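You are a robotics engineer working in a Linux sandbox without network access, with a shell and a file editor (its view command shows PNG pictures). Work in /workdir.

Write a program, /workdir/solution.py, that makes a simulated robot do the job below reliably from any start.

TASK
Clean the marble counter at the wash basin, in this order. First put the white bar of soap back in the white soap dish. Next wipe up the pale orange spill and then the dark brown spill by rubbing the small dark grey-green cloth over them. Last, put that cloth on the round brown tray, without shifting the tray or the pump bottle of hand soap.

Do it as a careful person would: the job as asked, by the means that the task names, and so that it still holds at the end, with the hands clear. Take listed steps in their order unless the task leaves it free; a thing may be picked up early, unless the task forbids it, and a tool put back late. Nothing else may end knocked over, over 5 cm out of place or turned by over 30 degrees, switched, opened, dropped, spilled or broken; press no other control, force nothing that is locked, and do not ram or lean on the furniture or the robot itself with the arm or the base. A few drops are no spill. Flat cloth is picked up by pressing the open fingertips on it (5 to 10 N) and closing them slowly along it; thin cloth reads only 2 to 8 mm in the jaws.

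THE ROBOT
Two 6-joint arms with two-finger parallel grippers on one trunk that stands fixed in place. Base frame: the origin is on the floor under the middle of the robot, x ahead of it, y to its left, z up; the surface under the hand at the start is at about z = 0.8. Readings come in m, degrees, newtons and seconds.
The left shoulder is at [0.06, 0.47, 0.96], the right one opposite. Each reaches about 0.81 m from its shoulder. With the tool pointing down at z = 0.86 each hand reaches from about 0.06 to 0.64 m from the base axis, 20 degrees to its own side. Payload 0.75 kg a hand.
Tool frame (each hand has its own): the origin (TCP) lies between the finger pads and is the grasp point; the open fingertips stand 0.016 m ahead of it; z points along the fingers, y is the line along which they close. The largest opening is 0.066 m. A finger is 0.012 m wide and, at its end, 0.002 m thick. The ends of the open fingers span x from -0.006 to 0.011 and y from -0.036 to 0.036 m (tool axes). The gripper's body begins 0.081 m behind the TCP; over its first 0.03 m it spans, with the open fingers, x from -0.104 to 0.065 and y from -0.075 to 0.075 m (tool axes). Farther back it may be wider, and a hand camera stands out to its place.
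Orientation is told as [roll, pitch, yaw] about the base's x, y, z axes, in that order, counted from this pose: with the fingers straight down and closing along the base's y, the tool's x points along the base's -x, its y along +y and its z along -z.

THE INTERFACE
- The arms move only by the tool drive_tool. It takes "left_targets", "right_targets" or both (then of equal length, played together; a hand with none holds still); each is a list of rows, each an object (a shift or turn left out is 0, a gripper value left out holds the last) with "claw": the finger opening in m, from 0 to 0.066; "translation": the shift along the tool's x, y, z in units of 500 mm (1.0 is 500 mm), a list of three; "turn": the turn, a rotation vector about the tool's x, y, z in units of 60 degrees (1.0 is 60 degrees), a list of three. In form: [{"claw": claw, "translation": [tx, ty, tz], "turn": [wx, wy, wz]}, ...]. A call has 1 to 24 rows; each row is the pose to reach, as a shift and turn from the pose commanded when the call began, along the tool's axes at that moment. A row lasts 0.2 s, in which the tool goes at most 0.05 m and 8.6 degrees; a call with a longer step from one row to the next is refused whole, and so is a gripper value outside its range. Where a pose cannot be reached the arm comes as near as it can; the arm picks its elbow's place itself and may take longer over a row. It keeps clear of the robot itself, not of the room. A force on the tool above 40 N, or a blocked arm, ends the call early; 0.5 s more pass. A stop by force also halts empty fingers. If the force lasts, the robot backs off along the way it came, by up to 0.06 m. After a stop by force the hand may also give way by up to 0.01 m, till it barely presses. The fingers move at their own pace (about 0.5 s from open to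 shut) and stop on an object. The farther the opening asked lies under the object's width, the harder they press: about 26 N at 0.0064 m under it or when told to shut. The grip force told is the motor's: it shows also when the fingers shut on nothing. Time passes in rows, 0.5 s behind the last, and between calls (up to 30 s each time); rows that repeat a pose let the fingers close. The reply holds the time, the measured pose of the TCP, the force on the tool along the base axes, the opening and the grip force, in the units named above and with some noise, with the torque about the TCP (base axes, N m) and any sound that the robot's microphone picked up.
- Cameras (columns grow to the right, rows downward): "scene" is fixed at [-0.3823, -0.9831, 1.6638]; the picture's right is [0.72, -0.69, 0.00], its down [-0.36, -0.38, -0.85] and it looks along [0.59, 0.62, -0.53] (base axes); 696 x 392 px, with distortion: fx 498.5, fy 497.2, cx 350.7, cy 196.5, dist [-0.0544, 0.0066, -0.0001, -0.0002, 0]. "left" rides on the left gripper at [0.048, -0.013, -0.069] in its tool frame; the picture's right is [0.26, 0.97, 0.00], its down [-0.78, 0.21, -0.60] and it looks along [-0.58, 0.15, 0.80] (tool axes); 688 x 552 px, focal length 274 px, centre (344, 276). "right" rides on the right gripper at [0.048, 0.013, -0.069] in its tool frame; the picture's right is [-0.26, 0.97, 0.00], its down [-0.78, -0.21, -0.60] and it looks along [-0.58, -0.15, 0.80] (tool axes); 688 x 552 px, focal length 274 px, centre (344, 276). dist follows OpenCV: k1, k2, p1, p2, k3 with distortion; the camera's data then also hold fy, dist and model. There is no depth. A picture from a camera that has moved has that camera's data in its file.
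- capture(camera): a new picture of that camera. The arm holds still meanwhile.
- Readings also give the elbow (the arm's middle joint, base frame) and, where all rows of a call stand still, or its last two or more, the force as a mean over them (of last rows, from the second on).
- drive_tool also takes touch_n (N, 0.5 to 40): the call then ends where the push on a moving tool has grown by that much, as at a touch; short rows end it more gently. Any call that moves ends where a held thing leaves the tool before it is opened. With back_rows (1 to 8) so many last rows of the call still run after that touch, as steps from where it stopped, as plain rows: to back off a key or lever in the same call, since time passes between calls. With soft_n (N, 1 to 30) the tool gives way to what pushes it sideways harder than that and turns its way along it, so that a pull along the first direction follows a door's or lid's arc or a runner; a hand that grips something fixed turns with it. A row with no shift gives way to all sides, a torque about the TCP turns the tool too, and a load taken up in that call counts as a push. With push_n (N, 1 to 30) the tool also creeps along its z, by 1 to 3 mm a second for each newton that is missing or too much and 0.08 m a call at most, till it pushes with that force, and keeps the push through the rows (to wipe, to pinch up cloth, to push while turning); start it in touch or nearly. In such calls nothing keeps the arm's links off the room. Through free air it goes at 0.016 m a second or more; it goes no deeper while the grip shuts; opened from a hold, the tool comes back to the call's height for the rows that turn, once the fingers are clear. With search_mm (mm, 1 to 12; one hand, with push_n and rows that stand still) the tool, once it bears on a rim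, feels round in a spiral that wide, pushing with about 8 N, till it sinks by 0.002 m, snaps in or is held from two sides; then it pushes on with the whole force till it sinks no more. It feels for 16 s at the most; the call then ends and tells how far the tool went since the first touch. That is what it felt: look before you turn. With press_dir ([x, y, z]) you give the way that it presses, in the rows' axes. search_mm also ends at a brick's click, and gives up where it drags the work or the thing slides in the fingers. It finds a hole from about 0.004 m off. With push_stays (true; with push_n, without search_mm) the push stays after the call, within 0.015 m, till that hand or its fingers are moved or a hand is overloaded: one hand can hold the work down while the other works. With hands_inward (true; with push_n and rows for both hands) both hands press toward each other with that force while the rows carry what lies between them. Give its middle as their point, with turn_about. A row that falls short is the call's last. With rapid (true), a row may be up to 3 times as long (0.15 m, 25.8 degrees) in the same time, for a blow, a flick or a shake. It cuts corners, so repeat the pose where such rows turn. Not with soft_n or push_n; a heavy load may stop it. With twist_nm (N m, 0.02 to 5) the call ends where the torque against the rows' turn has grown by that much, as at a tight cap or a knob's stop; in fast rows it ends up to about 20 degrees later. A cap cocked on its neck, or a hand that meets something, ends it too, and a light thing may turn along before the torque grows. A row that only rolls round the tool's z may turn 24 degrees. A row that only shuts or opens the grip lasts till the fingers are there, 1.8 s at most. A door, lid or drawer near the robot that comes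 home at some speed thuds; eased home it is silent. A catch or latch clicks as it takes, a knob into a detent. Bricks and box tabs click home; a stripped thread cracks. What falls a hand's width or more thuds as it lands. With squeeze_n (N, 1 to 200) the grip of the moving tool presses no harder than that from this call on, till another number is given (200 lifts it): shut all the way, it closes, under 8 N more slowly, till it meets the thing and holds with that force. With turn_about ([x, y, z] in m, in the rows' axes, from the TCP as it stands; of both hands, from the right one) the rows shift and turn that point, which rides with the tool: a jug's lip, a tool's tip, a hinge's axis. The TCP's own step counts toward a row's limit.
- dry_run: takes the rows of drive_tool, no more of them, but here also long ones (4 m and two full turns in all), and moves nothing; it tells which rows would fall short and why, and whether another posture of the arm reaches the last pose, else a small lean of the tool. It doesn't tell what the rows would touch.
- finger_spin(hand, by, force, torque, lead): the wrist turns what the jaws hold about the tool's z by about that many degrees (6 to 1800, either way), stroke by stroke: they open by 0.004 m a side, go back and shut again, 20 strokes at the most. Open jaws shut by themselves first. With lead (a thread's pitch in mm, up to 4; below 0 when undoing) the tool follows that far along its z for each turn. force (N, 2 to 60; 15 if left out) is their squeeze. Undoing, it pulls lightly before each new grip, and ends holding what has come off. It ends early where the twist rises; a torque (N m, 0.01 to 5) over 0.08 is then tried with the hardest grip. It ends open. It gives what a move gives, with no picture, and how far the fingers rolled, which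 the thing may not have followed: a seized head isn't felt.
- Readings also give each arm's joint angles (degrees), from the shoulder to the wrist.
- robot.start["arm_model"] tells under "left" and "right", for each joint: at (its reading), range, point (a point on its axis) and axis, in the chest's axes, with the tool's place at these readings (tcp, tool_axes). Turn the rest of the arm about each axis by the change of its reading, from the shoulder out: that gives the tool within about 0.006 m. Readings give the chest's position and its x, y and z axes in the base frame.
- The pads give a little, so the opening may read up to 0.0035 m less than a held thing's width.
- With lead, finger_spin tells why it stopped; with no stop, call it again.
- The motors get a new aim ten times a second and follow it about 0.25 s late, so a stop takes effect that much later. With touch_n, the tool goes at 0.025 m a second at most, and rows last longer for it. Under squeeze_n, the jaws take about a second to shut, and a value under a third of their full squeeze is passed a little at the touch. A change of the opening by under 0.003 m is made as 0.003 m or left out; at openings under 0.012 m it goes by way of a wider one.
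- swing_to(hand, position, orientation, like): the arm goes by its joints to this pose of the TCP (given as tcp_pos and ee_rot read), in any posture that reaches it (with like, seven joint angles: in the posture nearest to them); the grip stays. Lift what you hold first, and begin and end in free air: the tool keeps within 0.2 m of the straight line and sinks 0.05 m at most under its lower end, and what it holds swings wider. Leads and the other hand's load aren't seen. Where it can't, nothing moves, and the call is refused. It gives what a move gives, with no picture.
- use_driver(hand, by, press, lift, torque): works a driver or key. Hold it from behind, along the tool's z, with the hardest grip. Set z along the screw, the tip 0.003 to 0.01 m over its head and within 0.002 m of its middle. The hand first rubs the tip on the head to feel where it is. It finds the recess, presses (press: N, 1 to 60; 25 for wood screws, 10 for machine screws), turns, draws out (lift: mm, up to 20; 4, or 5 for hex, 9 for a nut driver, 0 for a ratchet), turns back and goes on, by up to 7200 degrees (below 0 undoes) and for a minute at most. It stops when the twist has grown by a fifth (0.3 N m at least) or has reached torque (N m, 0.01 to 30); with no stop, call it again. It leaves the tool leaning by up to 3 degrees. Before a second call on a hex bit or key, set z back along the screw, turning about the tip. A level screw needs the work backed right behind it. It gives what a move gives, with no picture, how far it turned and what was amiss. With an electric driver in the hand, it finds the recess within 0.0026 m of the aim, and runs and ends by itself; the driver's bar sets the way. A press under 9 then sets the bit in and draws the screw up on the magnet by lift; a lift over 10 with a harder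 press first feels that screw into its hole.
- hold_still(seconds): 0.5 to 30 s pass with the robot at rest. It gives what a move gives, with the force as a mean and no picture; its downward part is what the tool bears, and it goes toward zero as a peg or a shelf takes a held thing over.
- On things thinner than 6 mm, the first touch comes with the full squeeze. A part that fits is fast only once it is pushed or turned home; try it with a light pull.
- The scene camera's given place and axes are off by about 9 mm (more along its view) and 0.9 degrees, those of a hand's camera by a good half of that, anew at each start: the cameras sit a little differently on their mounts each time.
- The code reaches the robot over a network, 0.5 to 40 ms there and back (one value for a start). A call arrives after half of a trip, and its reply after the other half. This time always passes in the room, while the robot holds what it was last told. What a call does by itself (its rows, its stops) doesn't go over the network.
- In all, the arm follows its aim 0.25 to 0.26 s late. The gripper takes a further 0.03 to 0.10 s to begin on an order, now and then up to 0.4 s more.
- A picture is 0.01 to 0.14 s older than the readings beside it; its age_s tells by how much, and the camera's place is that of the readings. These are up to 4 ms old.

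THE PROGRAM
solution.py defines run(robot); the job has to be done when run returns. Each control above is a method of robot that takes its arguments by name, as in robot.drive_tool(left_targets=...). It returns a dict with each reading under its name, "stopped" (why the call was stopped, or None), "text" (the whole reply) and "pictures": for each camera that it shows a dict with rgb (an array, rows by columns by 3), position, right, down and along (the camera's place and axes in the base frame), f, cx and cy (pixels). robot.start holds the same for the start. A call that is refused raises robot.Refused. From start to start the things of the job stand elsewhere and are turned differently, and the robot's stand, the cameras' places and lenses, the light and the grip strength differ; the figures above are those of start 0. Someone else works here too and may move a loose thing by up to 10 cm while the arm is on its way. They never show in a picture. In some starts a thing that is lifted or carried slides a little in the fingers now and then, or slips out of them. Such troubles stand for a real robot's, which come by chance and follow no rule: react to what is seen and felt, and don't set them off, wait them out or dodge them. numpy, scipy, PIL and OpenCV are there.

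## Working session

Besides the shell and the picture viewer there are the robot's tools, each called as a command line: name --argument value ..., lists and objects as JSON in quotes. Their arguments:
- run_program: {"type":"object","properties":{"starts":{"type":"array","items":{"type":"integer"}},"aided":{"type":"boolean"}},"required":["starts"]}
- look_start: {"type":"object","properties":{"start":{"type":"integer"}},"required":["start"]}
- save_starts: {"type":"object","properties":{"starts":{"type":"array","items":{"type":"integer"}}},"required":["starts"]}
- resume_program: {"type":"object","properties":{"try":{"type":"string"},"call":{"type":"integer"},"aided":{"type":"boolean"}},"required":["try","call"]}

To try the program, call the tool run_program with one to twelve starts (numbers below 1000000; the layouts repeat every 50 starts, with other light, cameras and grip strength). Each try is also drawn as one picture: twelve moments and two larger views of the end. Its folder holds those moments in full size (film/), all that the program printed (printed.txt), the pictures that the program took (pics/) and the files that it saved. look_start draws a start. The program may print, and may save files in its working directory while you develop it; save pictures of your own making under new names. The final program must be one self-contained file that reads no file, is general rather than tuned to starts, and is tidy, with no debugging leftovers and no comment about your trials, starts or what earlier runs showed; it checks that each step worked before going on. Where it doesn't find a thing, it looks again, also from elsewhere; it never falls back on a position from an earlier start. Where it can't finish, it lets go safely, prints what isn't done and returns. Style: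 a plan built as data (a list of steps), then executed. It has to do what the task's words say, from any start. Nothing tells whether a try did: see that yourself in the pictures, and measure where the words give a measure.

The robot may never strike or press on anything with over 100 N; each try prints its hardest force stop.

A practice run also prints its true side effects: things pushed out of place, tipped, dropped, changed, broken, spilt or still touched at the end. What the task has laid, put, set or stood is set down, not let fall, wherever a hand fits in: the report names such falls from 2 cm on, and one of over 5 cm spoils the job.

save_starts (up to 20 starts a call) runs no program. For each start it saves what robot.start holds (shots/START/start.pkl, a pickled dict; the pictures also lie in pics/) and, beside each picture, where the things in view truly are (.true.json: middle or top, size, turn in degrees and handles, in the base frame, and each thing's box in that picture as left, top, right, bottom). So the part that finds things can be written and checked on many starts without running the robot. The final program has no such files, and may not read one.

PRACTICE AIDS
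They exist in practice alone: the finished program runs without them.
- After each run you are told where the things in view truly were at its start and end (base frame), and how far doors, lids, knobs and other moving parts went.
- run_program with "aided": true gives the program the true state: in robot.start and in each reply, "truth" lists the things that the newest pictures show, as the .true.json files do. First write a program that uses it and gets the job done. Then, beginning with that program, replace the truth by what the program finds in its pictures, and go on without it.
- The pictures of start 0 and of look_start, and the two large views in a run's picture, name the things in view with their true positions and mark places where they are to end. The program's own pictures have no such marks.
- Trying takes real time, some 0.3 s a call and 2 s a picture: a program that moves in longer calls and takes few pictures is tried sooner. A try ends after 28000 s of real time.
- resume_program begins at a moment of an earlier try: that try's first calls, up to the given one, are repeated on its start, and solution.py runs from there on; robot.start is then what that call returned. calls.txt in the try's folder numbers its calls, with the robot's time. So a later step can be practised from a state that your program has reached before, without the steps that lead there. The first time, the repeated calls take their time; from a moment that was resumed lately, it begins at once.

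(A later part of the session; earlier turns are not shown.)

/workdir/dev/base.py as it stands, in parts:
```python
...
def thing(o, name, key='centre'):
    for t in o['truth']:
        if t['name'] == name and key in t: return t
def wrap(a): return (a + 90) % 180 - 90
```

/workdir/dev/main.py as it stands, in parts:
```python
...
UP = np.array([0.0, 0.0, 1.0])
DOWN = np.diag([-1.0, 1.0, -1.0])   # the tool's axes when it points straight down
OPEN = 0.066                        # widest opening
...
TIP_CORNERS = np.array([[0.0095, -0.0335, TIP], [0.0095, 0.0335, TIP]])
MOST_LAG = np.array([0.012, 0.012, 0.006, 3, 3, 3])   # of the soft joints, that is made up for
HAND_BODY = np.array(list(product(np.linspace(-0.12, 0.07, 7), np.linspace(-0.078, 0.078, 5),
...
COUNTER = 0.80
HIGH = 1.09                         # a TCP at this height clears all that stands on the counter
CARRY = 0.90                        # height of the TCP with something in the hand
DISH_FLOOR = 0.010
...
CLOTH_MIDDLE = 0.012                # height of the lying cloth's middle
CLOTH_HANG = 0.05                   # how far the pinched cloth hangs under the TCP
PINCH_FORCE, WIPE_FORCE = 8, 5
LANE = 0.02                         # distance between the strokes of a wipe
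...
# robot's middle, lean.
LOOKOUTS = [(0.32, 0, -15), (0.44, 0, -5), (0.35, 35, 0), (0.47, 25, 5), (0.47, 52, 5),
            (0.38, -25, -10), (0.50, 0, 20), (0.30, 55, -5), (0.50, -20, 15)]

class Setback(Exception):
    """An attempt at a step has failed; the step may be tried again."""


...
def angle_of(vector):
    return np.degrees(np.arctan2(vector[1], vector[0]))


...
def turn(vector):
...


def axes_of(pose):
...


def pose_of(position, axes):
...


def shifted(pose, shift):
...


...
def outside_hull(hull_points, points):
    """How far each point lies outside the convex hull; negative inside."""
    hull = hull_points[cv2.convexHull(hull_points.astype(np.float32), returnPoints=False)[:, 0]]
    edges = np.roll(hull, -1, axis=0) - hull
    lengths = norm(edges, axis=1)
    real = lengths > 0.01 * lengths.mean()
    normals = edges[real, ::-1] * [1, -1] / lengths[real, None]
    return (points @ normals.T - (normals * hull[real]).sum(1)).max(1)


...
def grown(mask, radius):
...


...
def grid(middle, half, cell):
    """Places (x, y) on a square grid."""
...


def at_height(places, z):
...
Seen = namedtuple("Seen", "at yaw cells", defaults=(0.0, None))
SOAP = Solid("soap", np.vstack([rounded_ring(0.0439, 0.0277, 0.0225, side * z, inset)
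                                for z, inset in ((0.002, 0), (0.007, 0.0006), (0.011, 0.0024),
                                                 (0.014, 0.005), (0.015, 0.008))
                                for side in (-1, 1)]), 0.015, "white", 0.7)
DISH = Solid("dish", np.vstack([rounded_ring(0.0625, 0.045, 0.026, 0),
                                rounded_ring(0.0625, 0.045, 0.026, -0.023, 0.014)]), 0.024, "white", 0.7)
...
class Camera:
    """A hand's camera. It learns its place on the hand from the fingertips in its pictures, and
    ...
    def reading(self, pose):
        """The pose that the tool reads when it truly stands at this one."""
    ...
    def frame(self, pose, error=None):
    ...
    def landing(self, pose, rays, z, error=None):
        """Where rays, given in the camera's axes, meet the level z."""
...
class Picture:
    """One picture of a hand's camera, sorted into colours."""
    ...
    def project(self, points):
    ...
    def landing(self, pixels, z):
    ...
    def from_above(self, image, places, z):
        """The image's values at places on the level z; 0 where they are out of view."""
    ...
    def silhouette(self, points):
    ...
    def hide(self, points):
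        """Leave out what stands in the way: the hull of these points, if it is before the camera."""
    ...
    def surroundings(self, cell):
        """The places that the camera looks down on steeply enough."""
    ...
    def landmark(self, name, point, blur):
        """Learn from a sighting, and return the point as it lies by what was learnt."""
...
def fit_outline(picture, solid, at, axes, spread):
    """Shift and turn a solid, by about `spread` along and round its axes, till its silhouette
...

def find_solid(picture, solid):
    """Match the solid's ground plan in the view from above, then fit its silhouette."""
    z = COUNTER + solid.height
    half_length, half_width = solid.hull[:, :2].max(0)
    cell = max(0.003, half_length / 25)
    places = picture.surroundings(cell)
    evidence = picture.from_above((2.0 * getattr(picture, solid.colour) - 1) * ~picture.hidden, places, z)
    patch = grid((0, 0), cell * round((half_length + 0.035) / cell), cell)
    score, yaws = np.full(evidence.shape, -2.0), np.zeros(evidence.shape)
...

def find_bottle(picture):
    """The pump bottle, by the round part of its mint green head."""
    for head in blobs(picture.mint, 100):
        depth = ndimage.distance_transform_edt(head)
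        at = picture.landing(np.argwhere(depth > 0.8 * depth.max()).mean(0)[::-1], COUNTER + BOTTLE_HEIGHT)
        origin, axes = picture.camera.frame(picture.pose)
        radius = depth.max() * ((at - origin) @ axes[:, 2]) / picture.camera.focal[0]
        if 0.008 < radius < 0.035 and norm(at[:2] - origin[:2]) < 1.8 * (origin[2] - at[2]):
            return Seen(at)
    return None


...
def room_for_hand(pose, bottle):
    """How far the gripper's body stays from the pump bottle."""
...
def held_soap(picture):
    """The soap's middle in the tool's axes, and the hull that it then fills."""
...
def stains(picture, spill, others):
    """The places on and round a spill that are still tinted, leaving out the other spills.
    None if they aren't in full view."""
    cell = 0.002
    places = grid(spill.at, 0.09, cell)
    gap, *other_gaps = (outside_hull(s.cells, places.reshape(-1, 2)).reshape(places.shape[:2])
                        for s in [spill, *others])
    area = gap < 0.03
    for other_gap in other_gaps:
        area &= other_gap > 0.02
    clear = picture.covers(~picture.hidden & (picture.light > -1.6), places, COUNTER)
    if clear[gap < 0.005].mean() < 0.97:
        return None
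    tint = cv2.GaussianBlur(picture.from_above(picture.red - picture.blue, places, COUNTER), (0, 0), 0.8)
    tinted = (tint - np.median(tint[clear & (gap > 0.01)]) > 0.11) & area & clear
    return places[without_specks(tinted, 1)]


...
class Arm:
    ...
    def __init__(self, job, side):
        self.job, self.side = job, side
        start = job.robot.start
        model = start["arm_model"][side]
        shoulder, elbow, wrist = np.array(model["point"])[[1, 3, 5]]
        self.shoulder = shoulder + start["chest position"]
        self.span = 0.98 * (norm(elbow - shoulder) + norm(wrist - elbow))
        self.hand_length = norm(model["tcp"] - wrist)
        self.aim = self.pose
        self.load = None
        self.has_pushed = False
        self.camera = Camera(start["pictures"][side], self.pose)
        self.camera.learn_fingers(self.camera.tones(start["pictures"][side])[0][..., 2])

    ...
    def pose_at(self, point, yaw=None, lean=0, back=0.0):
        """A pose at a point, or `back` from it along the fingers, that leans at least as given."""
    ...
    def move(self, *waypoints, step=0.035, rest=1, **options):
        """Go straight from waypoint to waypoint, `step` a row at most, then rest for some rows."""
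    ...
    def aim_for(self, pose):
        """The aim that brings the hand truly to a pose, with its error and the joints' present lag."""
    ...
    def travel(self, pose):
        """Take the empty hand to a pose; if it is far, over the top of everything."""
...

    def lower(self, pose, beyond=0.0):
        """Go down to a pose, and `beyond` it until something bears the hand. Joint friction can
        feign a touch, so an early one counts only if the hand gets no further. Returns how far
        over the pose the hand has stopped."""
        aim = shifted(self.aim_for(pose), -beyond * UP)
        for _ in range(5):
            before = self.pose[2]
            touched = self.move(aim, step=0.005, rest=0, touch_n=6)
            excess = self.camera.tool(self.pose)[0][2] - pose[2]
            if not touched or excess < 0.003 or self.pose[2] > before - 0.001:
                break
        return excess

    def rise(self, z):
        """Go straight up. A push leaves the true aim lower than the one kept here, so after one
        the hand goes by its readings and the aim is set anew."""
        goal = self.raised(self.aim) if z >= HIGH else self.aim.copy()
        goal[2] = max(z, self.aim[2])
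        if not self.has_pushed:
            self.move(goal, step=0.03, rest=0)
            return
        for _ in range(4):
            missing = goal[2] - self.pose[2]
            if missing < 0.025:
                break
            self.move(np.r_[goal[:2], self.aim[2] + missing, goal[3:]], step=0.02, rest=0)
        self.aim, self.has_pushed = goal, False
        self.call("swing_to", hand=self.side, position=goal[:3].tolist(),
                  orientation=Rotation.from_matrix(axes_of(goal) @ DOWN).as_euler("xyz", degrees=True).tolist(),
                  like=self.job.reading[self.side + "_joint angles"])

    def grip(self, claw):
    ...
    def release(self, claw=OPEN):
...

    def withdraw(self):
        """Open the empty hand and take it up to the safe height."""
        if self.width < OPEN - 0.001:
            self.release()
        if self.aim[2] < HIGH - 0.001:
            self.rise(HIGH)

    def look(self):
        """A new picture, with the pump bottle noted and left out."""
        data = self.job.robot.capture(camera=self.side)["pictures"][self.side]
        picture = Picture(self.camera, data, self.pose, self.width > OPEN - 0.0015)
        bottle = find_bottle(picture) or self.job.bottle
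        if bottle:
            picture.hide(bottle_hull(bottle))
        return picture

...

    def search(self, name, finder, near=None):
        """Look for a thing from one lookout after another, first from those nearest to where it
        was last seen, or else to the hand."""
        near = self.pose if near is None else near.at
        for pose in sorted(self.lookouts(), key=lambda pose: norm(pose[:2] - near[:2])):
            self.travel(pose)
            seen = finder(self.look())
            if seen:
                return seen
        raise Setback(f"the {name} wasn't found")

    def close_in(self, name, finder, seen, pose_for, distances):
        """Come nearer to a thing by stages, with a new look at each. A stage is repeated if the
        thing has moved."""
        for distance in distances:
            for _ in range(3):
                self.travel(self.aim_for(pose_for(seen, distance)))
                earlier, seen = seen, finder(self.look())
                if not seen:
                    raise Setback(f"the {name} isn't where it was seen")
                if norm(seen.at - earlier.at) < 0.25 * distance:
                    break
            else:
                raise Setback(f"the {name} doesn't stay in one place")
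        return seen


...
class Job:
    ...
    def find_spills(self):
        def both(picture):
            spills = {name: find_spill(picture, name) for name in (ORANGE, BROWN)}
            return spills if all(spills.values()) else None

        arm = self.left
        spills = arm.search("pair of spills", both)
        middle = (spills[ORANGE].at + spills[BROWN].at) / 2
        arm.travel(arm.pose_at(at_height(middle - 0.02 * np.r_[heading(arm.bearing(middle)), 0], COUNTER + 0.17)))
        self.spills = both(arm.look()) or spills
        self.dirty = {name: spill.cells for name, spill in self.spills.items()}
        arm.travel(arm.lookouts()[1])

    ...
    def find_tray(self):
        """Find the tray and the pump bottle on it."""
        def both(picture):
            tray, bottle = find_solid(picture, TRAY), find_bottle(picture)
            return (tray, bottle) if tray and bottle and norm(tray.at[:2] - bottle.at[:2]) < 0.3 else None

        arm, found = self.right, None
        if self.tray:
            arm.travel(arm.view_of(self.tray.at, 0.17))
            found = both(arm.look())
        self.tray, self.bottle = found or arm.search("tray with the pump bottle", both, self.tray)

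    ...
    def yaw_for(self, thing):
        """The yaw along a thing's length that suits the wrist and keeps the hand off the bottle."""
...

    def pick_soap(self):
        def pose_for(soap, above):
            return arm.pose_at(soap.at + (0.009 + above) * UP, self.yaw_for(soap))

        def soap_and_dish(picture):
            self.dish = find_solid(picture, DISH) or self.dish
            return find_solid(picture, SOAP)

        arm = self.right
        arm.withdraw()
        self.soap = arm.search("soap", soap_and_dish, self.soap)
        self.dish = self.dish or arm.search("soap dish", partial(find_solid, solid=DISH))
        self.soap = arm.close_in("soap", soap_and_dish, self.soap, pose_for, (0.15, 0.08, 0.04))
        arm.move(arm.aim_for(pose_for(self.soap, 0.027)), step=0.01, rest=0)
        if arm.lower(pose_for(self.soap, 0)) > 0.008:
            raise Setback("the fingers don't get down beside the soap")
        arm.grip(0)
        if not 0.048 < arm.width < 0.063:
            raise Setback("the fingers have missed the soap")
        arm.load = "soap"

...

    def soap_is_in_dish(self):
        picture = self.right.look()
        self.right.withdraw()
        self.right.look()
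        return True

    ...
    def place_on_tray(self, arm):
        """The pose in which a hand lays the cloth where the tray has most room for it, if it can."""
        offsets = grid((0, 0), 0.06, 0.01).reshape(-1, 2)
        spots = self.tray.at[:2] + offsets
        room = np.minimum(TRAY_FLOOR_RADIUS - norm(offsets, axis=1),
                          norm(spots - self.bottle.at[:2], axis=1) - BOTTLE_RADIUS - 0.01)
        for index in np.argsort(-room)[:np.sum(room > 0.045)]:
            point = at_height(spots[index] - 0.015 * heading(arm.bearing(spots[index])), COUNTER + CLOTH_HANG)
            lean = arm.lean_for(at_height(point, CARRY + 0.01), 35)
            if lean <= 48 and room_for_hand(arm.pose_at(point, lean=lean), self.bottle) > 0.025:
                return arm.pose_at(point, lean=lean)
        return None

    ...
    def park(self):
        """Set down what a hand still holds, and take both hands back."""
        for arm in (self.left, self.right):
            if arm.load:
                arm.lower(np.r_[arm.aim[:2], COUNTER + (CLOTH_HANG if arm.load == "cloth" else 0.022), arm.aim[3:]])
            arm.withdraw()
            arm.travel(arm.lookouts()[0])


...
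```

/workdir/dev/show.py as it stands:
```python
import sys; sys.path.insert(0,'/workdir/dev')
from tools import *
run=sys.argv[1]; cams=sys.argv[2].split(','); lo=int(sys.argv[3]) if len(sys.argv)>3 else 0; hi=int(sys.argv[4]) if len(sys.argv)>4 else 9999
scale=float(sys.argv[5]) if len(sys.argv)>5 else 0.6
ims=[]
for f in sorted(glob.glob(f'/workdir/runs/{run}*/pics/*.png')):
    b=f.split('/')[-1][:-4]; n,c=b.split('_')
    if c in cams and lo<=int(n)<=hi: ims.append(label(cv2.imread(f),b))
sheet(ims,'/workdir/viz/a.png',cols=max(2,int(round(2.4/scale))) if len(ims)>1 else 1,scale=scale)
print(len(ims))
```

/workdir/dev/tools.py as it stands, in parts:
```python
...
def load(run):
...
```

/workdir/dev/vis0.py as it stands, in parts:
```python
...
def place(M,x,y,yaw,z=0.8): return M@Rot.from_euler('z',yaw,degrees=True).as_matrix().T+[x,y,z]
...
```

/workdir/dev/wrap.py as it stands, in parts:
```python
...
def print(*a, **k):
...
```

```bash
cd /workdir; head -c 9000 runs/006_start0/out.txt | cut -c1-200; python dev/show.py 006 right 0 45 0.5
```

```text
  #1 t1.0 drive l 2  [0.2852, 0.0511, 1.0938] [0.0, -0.1, -0.1] F [-11.6, 20.5, -12.6] w 0.066  
  #2 t2.1 drive r 3  [0.4134, -0.3368, 1.0857] [-0.2, 0.7, 0.1] F [-9.9, -4.4, -9.3] w 0.066  
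  #3 t4.7 drive l 9  [0.3503, 0.097, 1.0793] [-0.1, -3.9, -52.0] F [7.5, -10.0, 0.5] w 0.066  
  #4 capture left
      find_spill pale orange spill [0.313  0.0478 0.8   ] 0.0 780 err [0. 0. 0. 0. 0. 0.] mount [ 2.5 -0.2 -1.3] cpu 0.1
      find_spill dark brown spill [0.4327 0.1068 0.8   ] 0.0 895 err [0. 0. 0. 0. 0. 0.] mount [ 2.5 -0.2 -1.3] cpu 0.1
  #5 t6.3 drive l 4  [0.3625, 0.0925, 0.981] [-0.2, -0.8, -51.5] F [1.8, -1.7, 5.9] w 0.066  
  #6 capture left
      find_spill pale orange spill [0.3158 0.055  0.8   ] 0.0 802 err [-0.9  0.5  0.   0.1 -0.   0.1] mount [ 2.5 -0.2 -1.3] cpu 0.1
      find_spill dark brown spill [0.4342 0.1159 0.8   ] 0.0 927 err [-1.1  0.9  0.   0.1 -0.   0. ] mount [ 2.5 -0.2 -1.3] cpu 0.1
  #7 t9.6 drive l 13  [0.4979, 0.4719, 1.0878] [-1.3, 5.1, -0.2] F [-21.2, -1.4, -11.1] w 0.066  
  #8 t11.4 drive r 6  [0.3493, -0.2673, 1.0847] [-0.2, 0.9, 34.5] F [10.0, 7.2, 4.1] w 0.066  
  #9 capture right
      find_bottle  [ 0.4169 -0.1812  0.99  ] 0.0  err [0. 0. 0. 0. 0. 0.] mount [ 2.7 -0.1  1.8] cpu 0.0
      find_solid tray [ 0.3762 -0.2052  0.824 ] -2.3  err [0. 0. 0. 0. 0. 0.] mount [ 2.7 -0.1  1.8] cpu 0.0
      find_bottle  [ 0.4169 -0.1812  0.99  ] 0.0  err [0. 0. 0. 0. 0. 0.] mount [ 2.7 -0.1  1.8] cpu 0.0
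  #10 t12.4 drive r 2  [0.3492, -0.2673, 1.0847] [-0.2, 0.9, 34.5] F [10.4, 6.3, 3.3] w 0.066  
  #11 capture right
      find_bottle  [ 0.4169 -0.1812  0.99  ] 0.0  err [0. 0. 0. 0. 0. 0.] mount [ 2.7 -0.1  1.8] cpu 0.0
      find_solid dish [ 0.5556 -0.5015  0.824 ] 106.8  err [0. 0. 0. 0. 0. 0.] mount [ 2.7 -0.1  1.8] cpu 0.2
      find_solid soap None
  #12 t14.3 drive r 4  [0.2367, -0.2189, 1.0846] [-0.8, 5.4, 54.8] F [9.8, 12.4, 5.3] w 0.066  
  #13 capture right
      find_bottle  [ 0.4106 -0.1797  0.99  ] 0.0  err [0. 0. 0. 0. 0. 0.] mount [ 2.9 -0.2  1.9] cpu 0.0
      find_solid dish None
      find_solid soap None
  #14 t17.1 drive r 7  [0.4832, -0.2721, 1.0892] [-0.3, -5.2, 25.4] F [-20.6, -9.5, -12.4] w 0.066  
  #15 capture right
      find_bottle  [ 0.4117 -0.1876  0.99  ] 0.0  err [0. 0. 0. 0. 0. 0.] mount [ 2.9 -0.2  1.9] cpu 0.0
      find_solid dish [ 0.5651 -0.5208  0.824 ] 107.0  err [ 1.5 -0.2  1.4 -0.1 -0.2  0.3] mount [ 2.9 -0.2  1.9] cpu 0.2
      find_solid soap None
  #16 t19.3 drive r 6  [0.3468, -0.1012, 1.0893] [-0.5, -5.0, 51.9] F [-13.9, -18.6, -14.1] w 0.066  
  #17 capture right
      find_bottle  [ 0.419 -0.19   0.99 ] 0.0  err [ 1.5 -0.2  1.4 -0.1 -0.2  0.3] mount [ 2.7 -0.3  2.2] cpu 0.0
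      find_solid dish None
      find_solid soap None
  #18 t22.5 drive r 10  [0.3755, -0.4669, 1.0908] [0.6, 14.5, 0.4] F [-15.7, 1.3, -10.1] w 0.066  
  #19 capture right
      find_solid dish [ 0.5646 -0.5244  0.824 ] 105.6  err [ 2.   0.4  1.3 -0.1 -0.2  0.1] mount [ 2.7 -0.3  2.2] cpu 0.3
      find_solid soap [ 0.3625 -0.5689  0.815 ] 47.7  err [ 2.   0.4  1.3 -0.1 -0.2  0.1] mount [ 2.7 -0.3  2.2] cpu 0.2
  #20 t26.0 drive r 12  [0.3679, -0.5712, 0.9768] [1.8, -0.4, 48.6] F [1.9, -0.2, 6.4] w 0.066  
  #21 capture right
      find_solid dish [ 0.57   -0.5185  0.824 ] 102.7  err [ 1.2  0.2  0.4 -0.5 -0.5 -1.3] mount [ 2.7 -0.3  2.2] cpu 0.2
      find_solid soap [ 0.3633 -0.5734  0.815 ] 47.1  err [ 1.6 -0.   0.8 -0.8 -0.  -1.8] mount [ 2.7 -0.3  2.2] cpu 0.2
  #22 t27.6 drive r 3  [0.3641, -0.5726, 0.9052] [1.8, -0.3, 48.3] F [2.7, -0.5, 7.7] w 0.066  
  #23 capture right
      find_solid dish None
      find_solid soap [ 0.3571 -0.5741  0.815 ] 46.4  err [ 1.5  0.3  1.2 -1.1  0.5 -0.8] mount [ 2.7 -0.3  2.2] cpu 0.2
  #24 t28.9 drive r 2  [0.3568, -0.5771, 0.8657] [2.4, -1.7, 47.3] F [3.3, -0.6, 7.0] w 0.066  
  #25 capture right
      find_solid dish None
      find_solid soap [ 0.3558 -0.5737  0.815 ] 45.3  err [ 1.2  0.4  1.2 -1.4  0.9  1. ] mount [ 2.7 -0.3  2.2] cpu 0.2
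  #26 t30.2 drive r 2  [0.357, -0.5741, 0.8507] [1.3, -2.2, 46.9] F [2.1, -2.7, 6.6] w 0.066  
  #27 t31.9 drive r 6 {'touch_n': 6} [0.3574, -0.5716, 0.8232] [1.3, -2.0, 46.3] F [3.0, -1.8, 7.6] w 0.066  
  #28 t33.3 drive r 3  [0.3577, -0.5717, 0.8225] [1.3, -2.0, 46.3] F [2.0, -3.2, 10.3] w 0.0541  
  #29 t34.4 drive r 3  [0.3502, -0.5688, 0.8905] [3.6, -1.2, 46.4] F [-0.6, -0.5, -11.5] w 0.0541  
  #30 t37.0 drive r 10  [0.456, -0.5439, 0.9004] [-0.3, -0.6, 102.0] F [-16.8, 2.3, -2.8] w 0.0541  
  #31 capture right
      held_soap [ 0.0009 -0.0006  0.0123] 0.7
      find_solid dish None
  #32 t39.7 drive r 10  [0.6613, -0.4986, 0.8994] [-7.5, 1.5, 102.8] F [-36.9, 2.2, -6.4] w 0.0541  
  #33 capture right
      held_soap [ 0.0006 -0.0004  0.012 ] 0.71
      find_solid dish None
  #34 t41.0 drive r 5  [0.6785, -0.4937, 0.9127] [-13.2, 3.0, 102.3] F [-30.0, 1.5, -3.8] w 0.0541 stopped in row 4 (right hand): the force on the tool passed its limit at 40 N (the readings are from 
>>> put the soap in the soap dish: stopped in row 4 (right hand): the force on the tool passed its limit at 40 N (the readings are from after the stop); the commanded pose is now the measured one
  #35 t42.3 drive r 3  [0.6783, -0.4939, 0.9132] [-12.9, 3.0, 102.3] F [-34.0, 1.5, -5.1] w 0.066  
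  #36 t44.2 drive r 7  [0.6091, -0.4924, 1.0665] [-10.7, 2.4, 102.5] F [-0.7, 0.9, -9.1] w 0.066  
  #37 t48.7 drive r 20  [0.4093, -0.6347, 1.0817] [0.5, 11.1, -24.3] F [19.5, -8.7, 6.8] w 0.066  
  #38 capture right
      find_solid dish None
      find_solid soap None
  #39 t51.0 drive r 5  [0.3826, -0.4735, 1.084] [0.1, 15.7, -0.2] F [18.7, -1.1, 6.4] w 0.066  
  #40 capture right
      find_solid dish [ 0.5572 -0.5275  0.824 ] 105.9  err [ 1.1  0.5  1.3 -1.6  0.8  0.6] mount [ 2.7 -0.3  2.2] cpu 0.2
      find_solid soap [ 0.6689 -0.498   0.815 ] 108.1  err [ 1.1  0.5  1.3 -1.6  0.8  0.6] mount [ 2.7 -0.3  2.2] cpu 0.2
  #41 t55.2 drive r 16  [0.666, -0.4955, 0.985] [18.1, -5.7, -71.3] F [4.6, 0.0, 7.0] w 0.066  
  #42 capture right
      find_solid dish [ 0.5572 -0.5302  0.824 ] 105.5  err [ 1.1  0.7  1.6 -1.8  0.6 -0.9] mount [ 2.7 -0.3  2.2] cpu 0.2
      find_solid soap [ 0.6655 -0.5024  0.815 ] 108.1  err [ 1.1  0.7  1.6 -1.8  0.6 -1. ] mount [ 2.7 -0.3  2.2] cpu 0.2
  #43 t56.8 drive r 3  [0.665, -0.5014, 0.8989] [10.2, -2.6, -71.0] F [-34.0, 1.8, -4.1] w 0.066  
  #44 capture right
      find_solid dish None
      find_solid soap [ 0.6651 -0.5017  0.815 ] 107.9  err [ 1.1  0.7  1.7 -1.8  0.7 -1.1] mount [ 2.7 -0.3  2.2] cpu 0.2
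  #45 t58.1 drive r 2  [0.6656, -0.5018, 0.8684] [8.8, -2.0, -71.0] F [-14.0, 1.6, 1.4] w 0.066  
  #46 capture right
      find_solid dish None
      find_solid soap [ 0.6654 -0.5012  0.815 ] 107.9  err [ 1.1  0.8  1.7 -1.7  0.7 -1. ] mount [ 2.7 -0.3  2.2] cpu 0.2
  #47 t59.4 drive r 2  [0.6651, -0.5023, 0.8488] [7.5, -1.6, -70.4] F [-33.9, 2.7, -1.5] w 0.066  
  #48 t60.7 drive r 5 {'touch_n': 6} [0.6671, -0.5024, 0.8437] [8.0, -1.9, -70.5] F [-9.8, 0.1, -2.5] w 0.066 stopped in row 4 (right hand): the force on the tool changed by as much as was asked; the 
  #49 t61.6 drive r 4 {'touch_n': 6} [0.6664, -0.5025, 0.8447] [7.7, -1.8, -70.4] F [-28.0, 1.6, -2.3] w 0.066 stopped in row 2 (right hand): the force on the tool changed by as much as was asked; the
>>> put the soap in the soap dish: the fingers don't get down beside the soap
  #50 t64.0 drive r 9  [0.5835, -0.4977, 1.077] [6.6, -1.3, -70.3] F [-5.3, 0.4, -10.2] w 0.066  
  #51 t66.9 drive r 12  [0.5627, -0.472, 1.0812] [0.3, -19.0, -0.5] F [24.7, -1.1, 9.7] w 0.066  
  #52 capture right
      find_solid dish None
      find_solid soap [ 0.6676 -0.506   0.815 ] 108.2  err [ 0.8  0.8  1.7 -1.8  0.7  0.6] mount [ 2.7 -0.3  2.2] cpu 0.3
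  #53 t70.9 drive r 14  [0.6655, -0.5034, 0.9906] [18.5, -6.6, -70.8] F [-1.5, 1.0, 4.3] w 0.066  
  #54 capture right
      find_solid dish [ 0.5568 -0.5302  0.824 ] 105.2  err [ 0.9  0.8  1.7 -1.8  0.7  0.3] mount [ 2.7 -0.3  2.2] cpu 0.2
      find_solid soap [ 0.666  -0.5023  0.815 ] 108.0  err [ 0.8  0.8  1.7 -1.8  0.7  0.6] mount [ 2.7 -0.3  2.2] cpu 0.3
  #55 t72.6 drive r 3  [0.6679, -0.5028, 0.9034] [10.4, -2.8, -70.6] F [-34.4, 2.4, -5.5] w 0.066  
  #56 capture right
      find_solid dish None
      find_solid soap [ 0.666  -0.5018  0.815 ] 107.8  err [ 0.8  0.8  1.8 -1.8  0.7  0.9] mount [ 2.7 -0.3  2.2] cpu 0.1
  #57 t73.8 drive r 2  [0.6671, -0.5029, 0.8692] [8.8, -2.0, -70.9] F [8.0, -0.7, 5.2] w 0.066  
  #58 capture right
      find_solid dish None
      find_solid soap [ 0.666  -0.5021  0.815 ] 107.9  err [ 0.8  0.8  1.8 -1.8  0.7  1.2] mount [ 2.7 -0.3  2.2] cpu 0.3
  #59 t75.3 drive r 2  [0.6643, -0.5025, 0.8525] [7.3, -1.7, -70.9] F [-22.1, -0.3, 1.1] w 0.066  
  #60 t76.3 drive r 6 {'touch_n': 6}
12
```

View /workdir/viz/a.png

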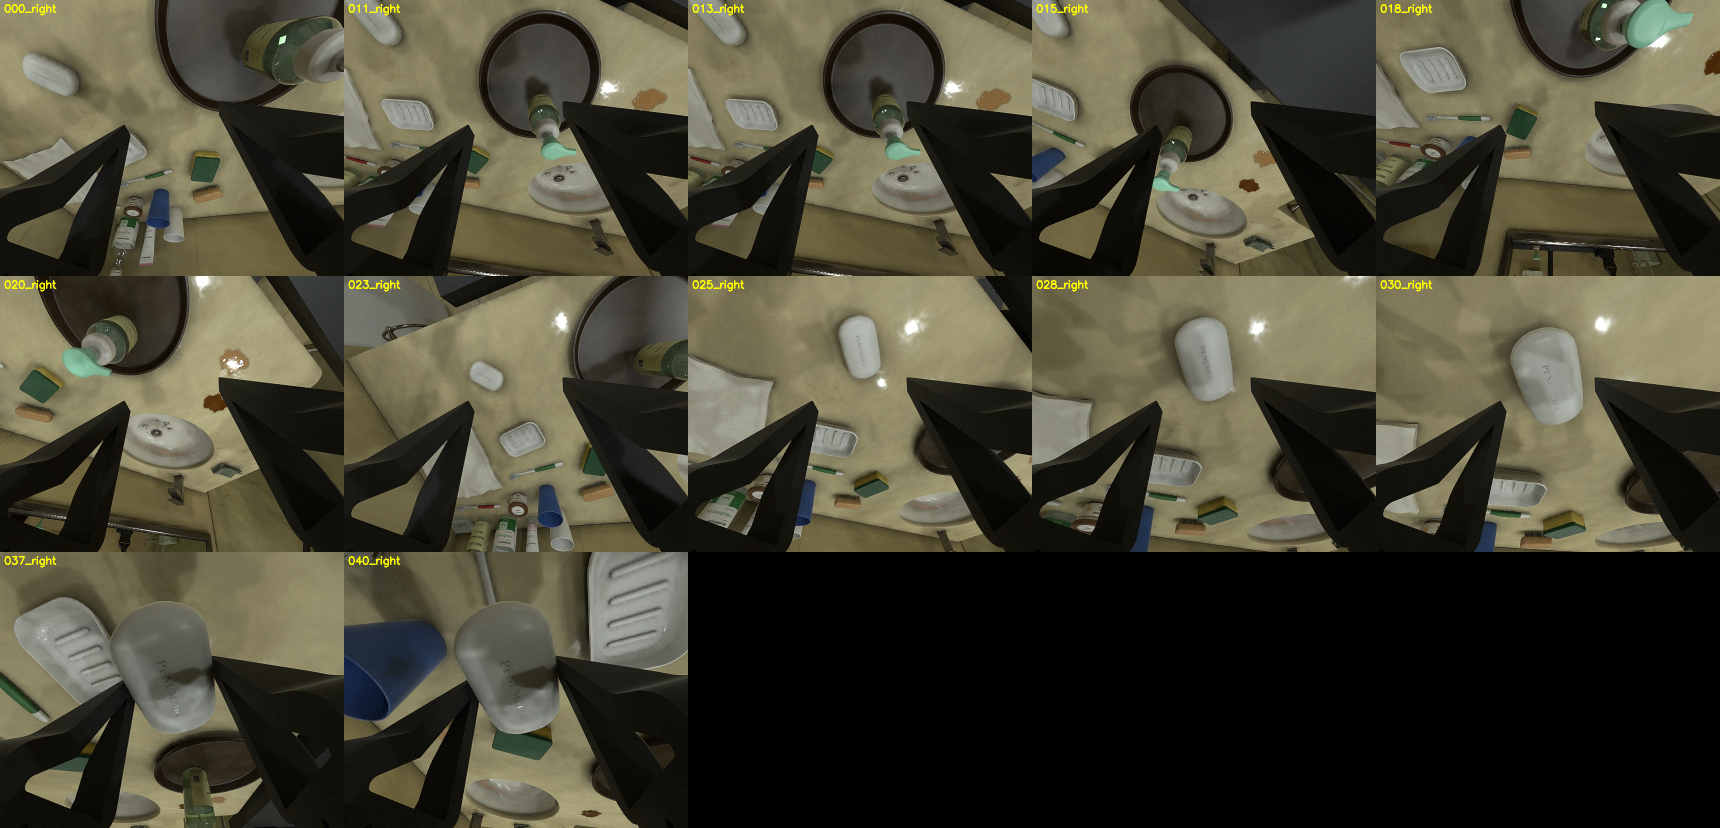

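```bash
cd /workdir; cat > dev/replay.py <<'EOF'
"""Offline helpers: rebuild Pictures from a run's log."""
import sys; sys.path.insert(0,'/workdir/dev')
import importlib, main
from main import *
import pickle, glob
from tools import sheet, label
np.set_printoptions(precision=4,suppress=True,linewidth=200)
def rp(o,h): return pose_of(o[h+'_tcp_pos'],Rotation.from_euler('xyz',o[h+'_ee_rot'],degrees=True).as_matrix()@DOWN)
def log(run):
    L=pickle.load(open(glob.glob(f'/workdir/runs/{run}*/log.pkl')[0],'rb'))
    for n,k,o in L:
        for c in o.get('pictures',{}).values():
            if c['rgb'].ndim<3: c['rgb']=cv2.imdecode(c['rgb'],1)
    return L
def pictures(run,side,lo=0,hi=9999):
    L=log(run); cam=Camera(L[0][2]['pictures'][side],rp(L[0][2],side))
    for i,(n,k,o) in enumerate(L):
        if 'left_tcp_pos' in o: last=o
        if side in o.get('pictures',{}) and i<=hi:
            P=Picture(cam,o['pictures'][side],rp(last,side),last[side+'_grip_width']>OPEN-0.0015); P.bgr=o['pictures'][side]['rgb'][:,:,::-1].copy()
            if i>=lo: yield i,P
def outline(im,m,c):
    cv2.drawContours(im,cv2.findContours(m.astype(np.uint8),cv2.RETR_LIST,cv2.CHAIN_APPROX_NONE)[0],-1,c,1)
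EOF
cat > /tmp/a.py <<'EOF'
from replay import *
for i,P in pictures('006','right',31,31):
    mid,hull,m=held_soap(P); P.hide(hull); H=grown(P.hidden,6)
    pos,tool=P.camera.tool(P.pose)
    for h in (0.89,0.91,0.94,0.98):
        for sg in (-1,1):
            res=[]
            for x in np.arange(-0.05,0.09,0.005):
                for y in np.arange(0.04,0.22,0.005)*sg:
                    v=[]
                    for dx,dy in ((0,0),(.012,0),(-.012,0),(0,.012),(0,-.012)):
                        px=P.project(pos+(DISH.hull[:40]+[x+dx,y+dy,h-0.824])@tool.T).astype(int)
                        ok=(px[:,0]>=0)&(px[:,0]<688)&(px[:,1]>=0)&(px[:,1]<552)
                        v.append((~H[px[ok,1],px[ok,0]]).sum()/40)
                    res.append((np.mean(v)-0.3*abs(y),np.mean(v),v[0],x,y))
            print(h,np.array(max(res)).round(3))
EOF
PYTHONPATH=dev python /tmp/a.py
```

```text
Traceback (most recent call last):
  File "/tmp/a.py", line 1, in <module>
    from replay import *
  File "/workdir/dev/replay.py", line 3, in <module>
    import importlib, main
  File "/workdir/dev/main.py", line 14, in <module>
    import cv2
ModuleNotFoundError: No module named 'cv2'
```

```bash
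cd /workdir; echo $PYTHONPATH | cut -c1-200; cat > /tmp/py <<'EOF'
#!/bin/sh
cd /workdir; PYTHONPATH=/workdir/dev:$PYTHONPATH exec python "$@"
EOF
chmod +x /tmp/py; /tmp/py /tmp/a.py
```

```text
0.89 [ 0.546  0.585  0.65   0.04  -0.13 ]
0.89 [ 0.453  0.48   0.5   -0.05   0.09 ]
0.91 [ 0.647  0.69   0.75   0.03  -0.145]
0.91 [ 0.474  0.505  0.5   -0.035  0.105]
0.94 [ 0.805  0.85   1.     0.015 -0.15 ]
0.94 [ 0.564  0.6    0.625 -0.025  0.12 ]
0.98 [ 0.944  1.     1.     0.02  -0.185]
0.98 [ 0.778  0.825  0.85  -0.025  0.155]
```

```bash
cd /workdir; cat > /tmp/ed.py <<'EOF'
class Ed:
    def __init__(s,p='/workdir/dev/main.py'): s.p=p; s.s=open(p).read()
    def rep(s,a,b):
        assert s.s.count(a)==1,(s.s.count(a),a); s.s=s.s.replace(a,b)
    def between(s,a,b,new):
        assert s.s.count(a)==1,(s.s.count(a),a); i=s.s.index(a); j=s.s.index(b,i+1); s.s=s.s[:i]+new+s.s[j:]
    def save(s):
        compile(s.s,'main','exec'); open(s.p,'w').write(s.s); open('/workdir/solution.py','w').write(s.s+open('/workdir/dev/wrap.py').read())
EOF
cp /tmp/ed.py dev/ed.py; cp /tmp/py dev/py
/tmp/py - <<'EOF'
from ed import Ed
e=Ed()
e.rep("self.span = 0.98 * (","self.span = STRETCH * (")
e.rep("MOST_LAG =","STRETCH = 0.945                     # of the arm's length; a straighter arm misreads forces\nMOST_LAG =")
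e.rep("[(0.32, 0, -15), (0.44, 0, -5), (0.35, 35, 0), (0.47, 25, 5), (0.47, 52, 5),","[(0.32, 0, -15), (0.42, 0, -5), (0.35, 35, 0), (0.46, 25, 5), (0.46, 52, 5),")
e.between("def find_solid(","def find_bottle(",'''def likely_places(picture, solid):
    """The best few matches of the solid's ground plan in the view from above."""
    z = COUNTER + solid.height
    half_length, half_width = solid.hull[:, :2].max(0)
    cell = max(0.003, half_length / 25)
    places = picture.surroundings(cell)
    evidence = picture.from_above((2.0 * getattr(picture, solid.colour) - 1) * ~picture.hidden, places, z)
    patch = grid((0, 0), cell * round((half_length + 0.035) / cell), cell)
    score, yaws = np.full(evidence.shape, -2.0), np.zeros(evidence.shape)
    for yaw in range(0, 180, 10) if half_length > half_width else [0]:
        gap = outside_hull((solid.hull @ turn([0, 0, yaw]).T)[:, :2], patch)
        inside, ring = gap < -0.003, (gap > 0.007) & (gap < 0.018)
        match = cv2.filter2D(evidence, -1, inside / inside.sum() - ring / ring.sum(), borderType=cv2.BORDER_CONSTANT)
        yaws[match > score] = yaw
        score = np.maximum(score, match)
    for _ in range(3):
        best = np.unravel_index(score.argmax(), score.shape)
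        if score[best] > 0.9:
            yield Seen(at_height(places[best], z), yaws[best])
        score[norm(places - places[best], axis=-1) < half_length] = -2


def fit_solid(picture, solid, guess, needed):
    """The solid near a guess, if it has the right size and stands free on the marble."""
    z = COUNTER + solid.height
    at, axes, matched = fit_outline(picture, solid, guess.at, turn([0, 0, guess.yaw]),
                                    np.array([0.03, 0.03, 0.008 if needed > 0.4 else 0.001, 1, 1, 15]))
    view = picture.camera.frame(picture.pose)[0] - at_height(at, z)
    if matched < needed or abs(at[2] - z) > 0.005 + 0.12 * view[2] or norm(view[:2]) > 1.3 * view[2]:
        return None
    shape = picture.silhouette(at + solid.hull @ axes.T)
    ring = grown(shape, 9) & ~grown(shape, 4) & ~picture.hidden
    if (picture.marble | picture.glare)[ring].sum() <= 0.6 * ring.sum():
        return None
    at = picture.landing(picture.project(at), z)
    return Seen(picture.landmark(solid.name, at, 0.001 / min(matched, 1) ** 2), angle_of(axes[:, 0]))


def find_solid(picture, solid, expected=None):
    """Find a solid; where it is expected, less of it has to be in view."""
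    for guess in likely_places(picture, solid):
        seen = fit_solid(picture, solid, guess, solid.needed)
        if seen:
            return seen
    return expected and fit_solid(picture, solid, expected, 0.3)


''')
e.rep("return (points @ normals.T - (normals * hull[real]).sum(1)).max(1)","return (points @ normals.T - (normals * hull[real]).sum(1)).max(-1)")
e.rep('''(outside_hull(s.cells, places.reshape(-1, 2)).reshape(places.shape[:2])
                        for s in [spill, *others])''','''(outside_hull(each.cells, places) for each in [spill, *others])''')
e.between("    def lower(self","    def rise(",'''    def lower(self, pose, beyond=0.0):
        """Go down to a pose, and `beyond` it until something bears the hand. Joint friction can
        feign a touch, so an early one is tried again more firmly. Returns how far over the pose
        the hand has stopped."""
        aim = shifted(self.aim_for(pose), -beyond * UP)
        for firmness in (6, 9, 12):
            touched = self.move(aim, step=0.005, rest=0, touch_n=firmness)
            excess = self.camera.tool(self.pose)[0][2] - pose[2]
            if touched:
                self.aim = np.r_[aim[:2], self.pose[2], aim[3:]]
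            if not touched or excess < 0.003:
                break
        return excess

''')
e.between("    def withdraw(self","    def look(",'''    def withdraw(self):
        """Set down what the hand holds, open it and take it up to the safe height."""
        if self.load:
            self.lower(np.r_[self.aim[:2], COUNTER + HANG[self.load], self.aim[3:]], beyond=0.005)
        if self.width < OPEN - 0.001:
            self.release()
        if self.aim[2] < HIGH - 0.001:
            self.rise(HIGH)

''')
e.rep('''CLOTH_HANG = 0.05                   # how far the pinched cloth hangs under the TCP
''','''HANG = {"soap": 0.024, "cloth": 0.05}   # how far a held thing reaches under the TCP
''')
e.rep("COUNTER + CLOTH_HANG)",'COUNTER + HANG["cloth"])')
e.between("    def search(self","    def close_in(",'''    def search(self, name, finder, near=None):
        """Look for a thing from one lookout after another, first from those near a given place."""
        lookouts = self.lookouts()
        if near:
            lookouts.sort(key=lambda pose: norm(pose[:2] - near.at[:2]))
        for pose in lookouts:
            self.travel(pose)
            seen = finder(self.look())
            if seen:
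                return seen
        raise Setback(f"the {name} wasn't found")

''')
e.rep('arm.search("pair of spills", both)','arm.search("pair of spills", both, Seen(arm.pose))')
e.rep('arm.search("tray with the pump bottle", both, self.tray)','arm.search("tray with the pump bottle", both, self.tray or Seen(arm.pose))')
e.between("    def pick_soap(self","    def soap_is_in_dish",'''    def pose_over(self, thing, above):
        return self.right.pose_at(thing.at + above * UP, self.yaw_for(thing))

    def pick_soap(self):
        """Take a close look at the dish while the hand is free, then take up the soap."""
        def soap_and_dish(picture):
            self.dish = find_dish(picture) or self.dish
            return find_soap(picture)

        def grasp(soap, above):
            return self.pose_over(soap, HANG["soap"] - SOAP.height + above)

        arm = self.right
        find_soap, find_dish = partial(find_solid, solid=SOAP), partial(find_solid, solid=DISH)
        arm.withdraw()
        self.soap = arm.search("soap", soap_and_dish, self.soap)
        dish, self.dish = self.dish or arm.search("soap dish", find_dish), None
        self.dish = arm.close_in("soap dish", find_dish, dish, self.pose_over, (0.17, 0.10))
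        self.soap = arm.close_in("soap", find_soap, self.soap, grasp, (0.15, 0.08, 0.04))
        arm.move(arm.aim_for(grasp(self.soap, 0.027)), step=0.01, rest=0)
        if arm.lower(grasp(self.soap, 0)) > 0.008:
            raise Setback("the fingers don't get down beside the soap")
        arm.grip(0)
        if not 0.048 < arm.width < 0.063:
            raise Setback("the fingers have missed the soap")
        arm.load = "soap"

    def sight_dish(self):
        """With the soap in the hand, make sure of the dish from the side that is nearer to the
        shoulder. Returns the soap's middle in the tool's axes."""
        arm = self.right
        for height, *sights in DISH_SIGHTS:
            over = arm.pose_at(at_height(self.dish.at, height), self.yaw_for(self.dish))
            poses = [arm.pose_at(over[:3] - axes_of([0, 0, 0, 0, 0, over[5]])[:, :2] @ sight, over[5]) for sight in sights]
            poses = [pose for pose in poses if room_for_hand(pose, self.bottle) > 0.03]
            if poses:
                arm.move(min(poses, key=lambda pose: norm(pose[:2] - arm.shoulder[:2])), step=0.025)
                picture = arm.look()
                middle, hull, matched = held_soap(picture)
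                picture.hide(hull)
                dish = find_solid(picture, DISH, self.dish)
                if dish:
                    self.dish = dish
                    return middle
        self.dish = None
        arm.move(np.r_[self.soap.at[:2], CARRY, 0, 0, arm.aim[5]], step=0.025)
        raise Setback("the soap dish isn't where it was seen")

    def put_soap_in_dish(self):
        arm = self.right
        if not (arm.load and self.dish):
            self.pick_soap()
        arm.rise(CARRY)
        middle = self.sight_dish()
        pose = self.pose_over(self.dish, DISH_FLOOR - DISH.height + HANG["soap"])
        pose = shifted(pose, -axes_of(pose)[:, :2] @ middle[:2])
        arm.move(arm.camera.reading(np.r_[pose[:2], CARRY, pose[3:]]), step=0.025, rest=0)
        arm.move(arm.aim_for(shifted(pose, 0.035 * UP)), step=0.015, rest=0)
        arm.move(arm.aim_for(shifted(pose, 0.02 * UP)), step=0.01, rest=0)
        arm.lower(pose, beyond=0.008)
        arm.release(arm.width + 0.009)
        arm.rise(CARRY + 0.03)
        arm.release()

''')
e.rep('''

class Setback''','''
# How the dish is looked at past the held soap: the TCP's height, and the dish's place in the
# tool's x and y, on either side of the hand.
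DISH_SIGHTS = [(CARRY, (0.03, -0.125), (-0.04, 0.095)), (CARRY + 0.08, (0.02, -0.17), (-0.025, 0.145))]


class Setback''')
e.rep('''            if arm.load:
                arm.lower(np.r_[arm.aim[:2], COUNTER + (CLOTH_HANG if arm.load == "cloth" else 0.022), arm.aim[3:]])
''','')
e.rep("lean <= 48","lean <= 52")
e.save()
EOF
```

```text
(no output)
```

run_program --starts '[0]'

```text
start 0: the program crashed; ended at 129 s after 83 calls; force stops 0; side effects: cloth is still touched; picture: runs/007_start0/film.png
truly, at the start (base frame, m): bar of soap middle [0.355, -0.57, 0.815], turned 46.0 degrees; soap dish top [0.556, -0.529, 0.81], turned -75.0 degrees; cleaning cloth middle [0.694, 0.461, 0.81], its own corners [[0.642, 0.517, 0.818], [0.648, 0.525, 0.822], [0.726, 0.52, 0.803], [0.723, 0.514, 0.801]], 18% lying open; round tray top [0.38, -0.22, 0.804], turned -90.0 degrees; soap pump middle [0.419, -0.193, 0.98], slid to -0.0 (shut 0.0, open 0.012); pump collar middle [0.42, -0.195, 0.883], turned -90.0 degrees; hand soap bottle middle [0.42, -0.195, 0.871], turned -90.0 degrees; round tray middle [0.38, -0.22, 0.812], turned -90.0 degrees; soap dish middle [0.556, -0.529, 0.812], turned -75.0 degrees; sponge middle [0.67, -0.33, 0.816]; top drawer unit drawer middle [0.382, -0.462, 0.657], slid to 0.0 (shut 0.0, open 0.333); toothbrush middle [0.69, -0.52, 0.808], turned -82.0 degrees; nail brush middle [0.8, -0.34, 0.817], turned -75.0 degrees; plastic cup middle [0.79, -0.5, 0.85], turned -90.0 degrees
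truly, at the end (base frame, m): bar of soap middle [0.55, -0.529, 0.824], turned 106.0 degrees; soap dish top [0.555, -0.529, 0.81], turned -75.0 degrees; cleaning cloth middle [0.373, 0.217, 0.864], its own corners [[0.315, 0.236, 0.872], [0.322, 0.253, 0.874], [0.381, 0.241, 0.828], [0.378, 0.236, 0.83]], 9% lying open; round tray top [0.38, -0.22, 0.804], turned -90.0 degrees; soap pump middle [0.419, -0.193, 0.98], slid to -0.0 (shut 0.0, open 0.012); pump collar middle [0.42, -0.195, 0.883], turned -90.0 degrees; hand soap bottle middle [0.42, -0.195, 0.871], turned -90.0 degrees; round tray middle [0.38, -0.22, 0.812], turned -90.0 degrees; left towel ring middle [0.404, 0.444, 0.657], turned to 0.0 degrees (shut 0.0, open 90.0); sponge middle [0.67, -0.33, 0.816]; soap dish middle [0.555, -0.529, 0.812], turned -75.0 degrees
truly, parts that move: soap pump slides from 0 (shut) to 12 (open) mm: -0 at the start, -0 to -0 on the way, -0 at the end; top drawer unit drawer slides from 0 (shut) to 333 (open) mm: 0 at the start, 0 to 0 on the way, 0 at the end; left towel ring turns from 0 (shut) to 90 (open) degrees: 0 at the start, 0 to 0 on the way, 0 at the end; tap lever turns from 0 (shut) to 25 (open) degrees: -0 at the start, -0 to -0 on the way, -0 at the end; tap temperature swivel turns from -40 (shut) to 40 (open) degrees: 14 at the start, 14 to 14 on the way, 14 at the end; pop-up waste slides from 0 (shut) to 11 (open) mm: -0 at the start, -0 to -0 on the way, -0 at the end
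Traceback (most recent call last):
  File "solution.py", line 1032, in run
    try: _run(p)
         ~~~~^^^
  File "solution.py", line 990, in run
    while to_do and carry_out(job, to_do[0]):
                    ~~~~~~~~~^^^^^^^^^^^^^^^
  File "solution.py", line 978, in carry_out
    step.do(job)
    ~~~~~~~^^^^^
  File "solution.py", line 939, in put_cloth_on_tray
    self.carry_cloth(arm, arm.pose_at(at_height(pose[:2] - 0.2 * heading(pose[5]), CARRY + 0.01), pose[5], norm(pose[3:5])))
                                                ~~~~^^^^
TypeError: 'NoneType' object is not subscriptable
```

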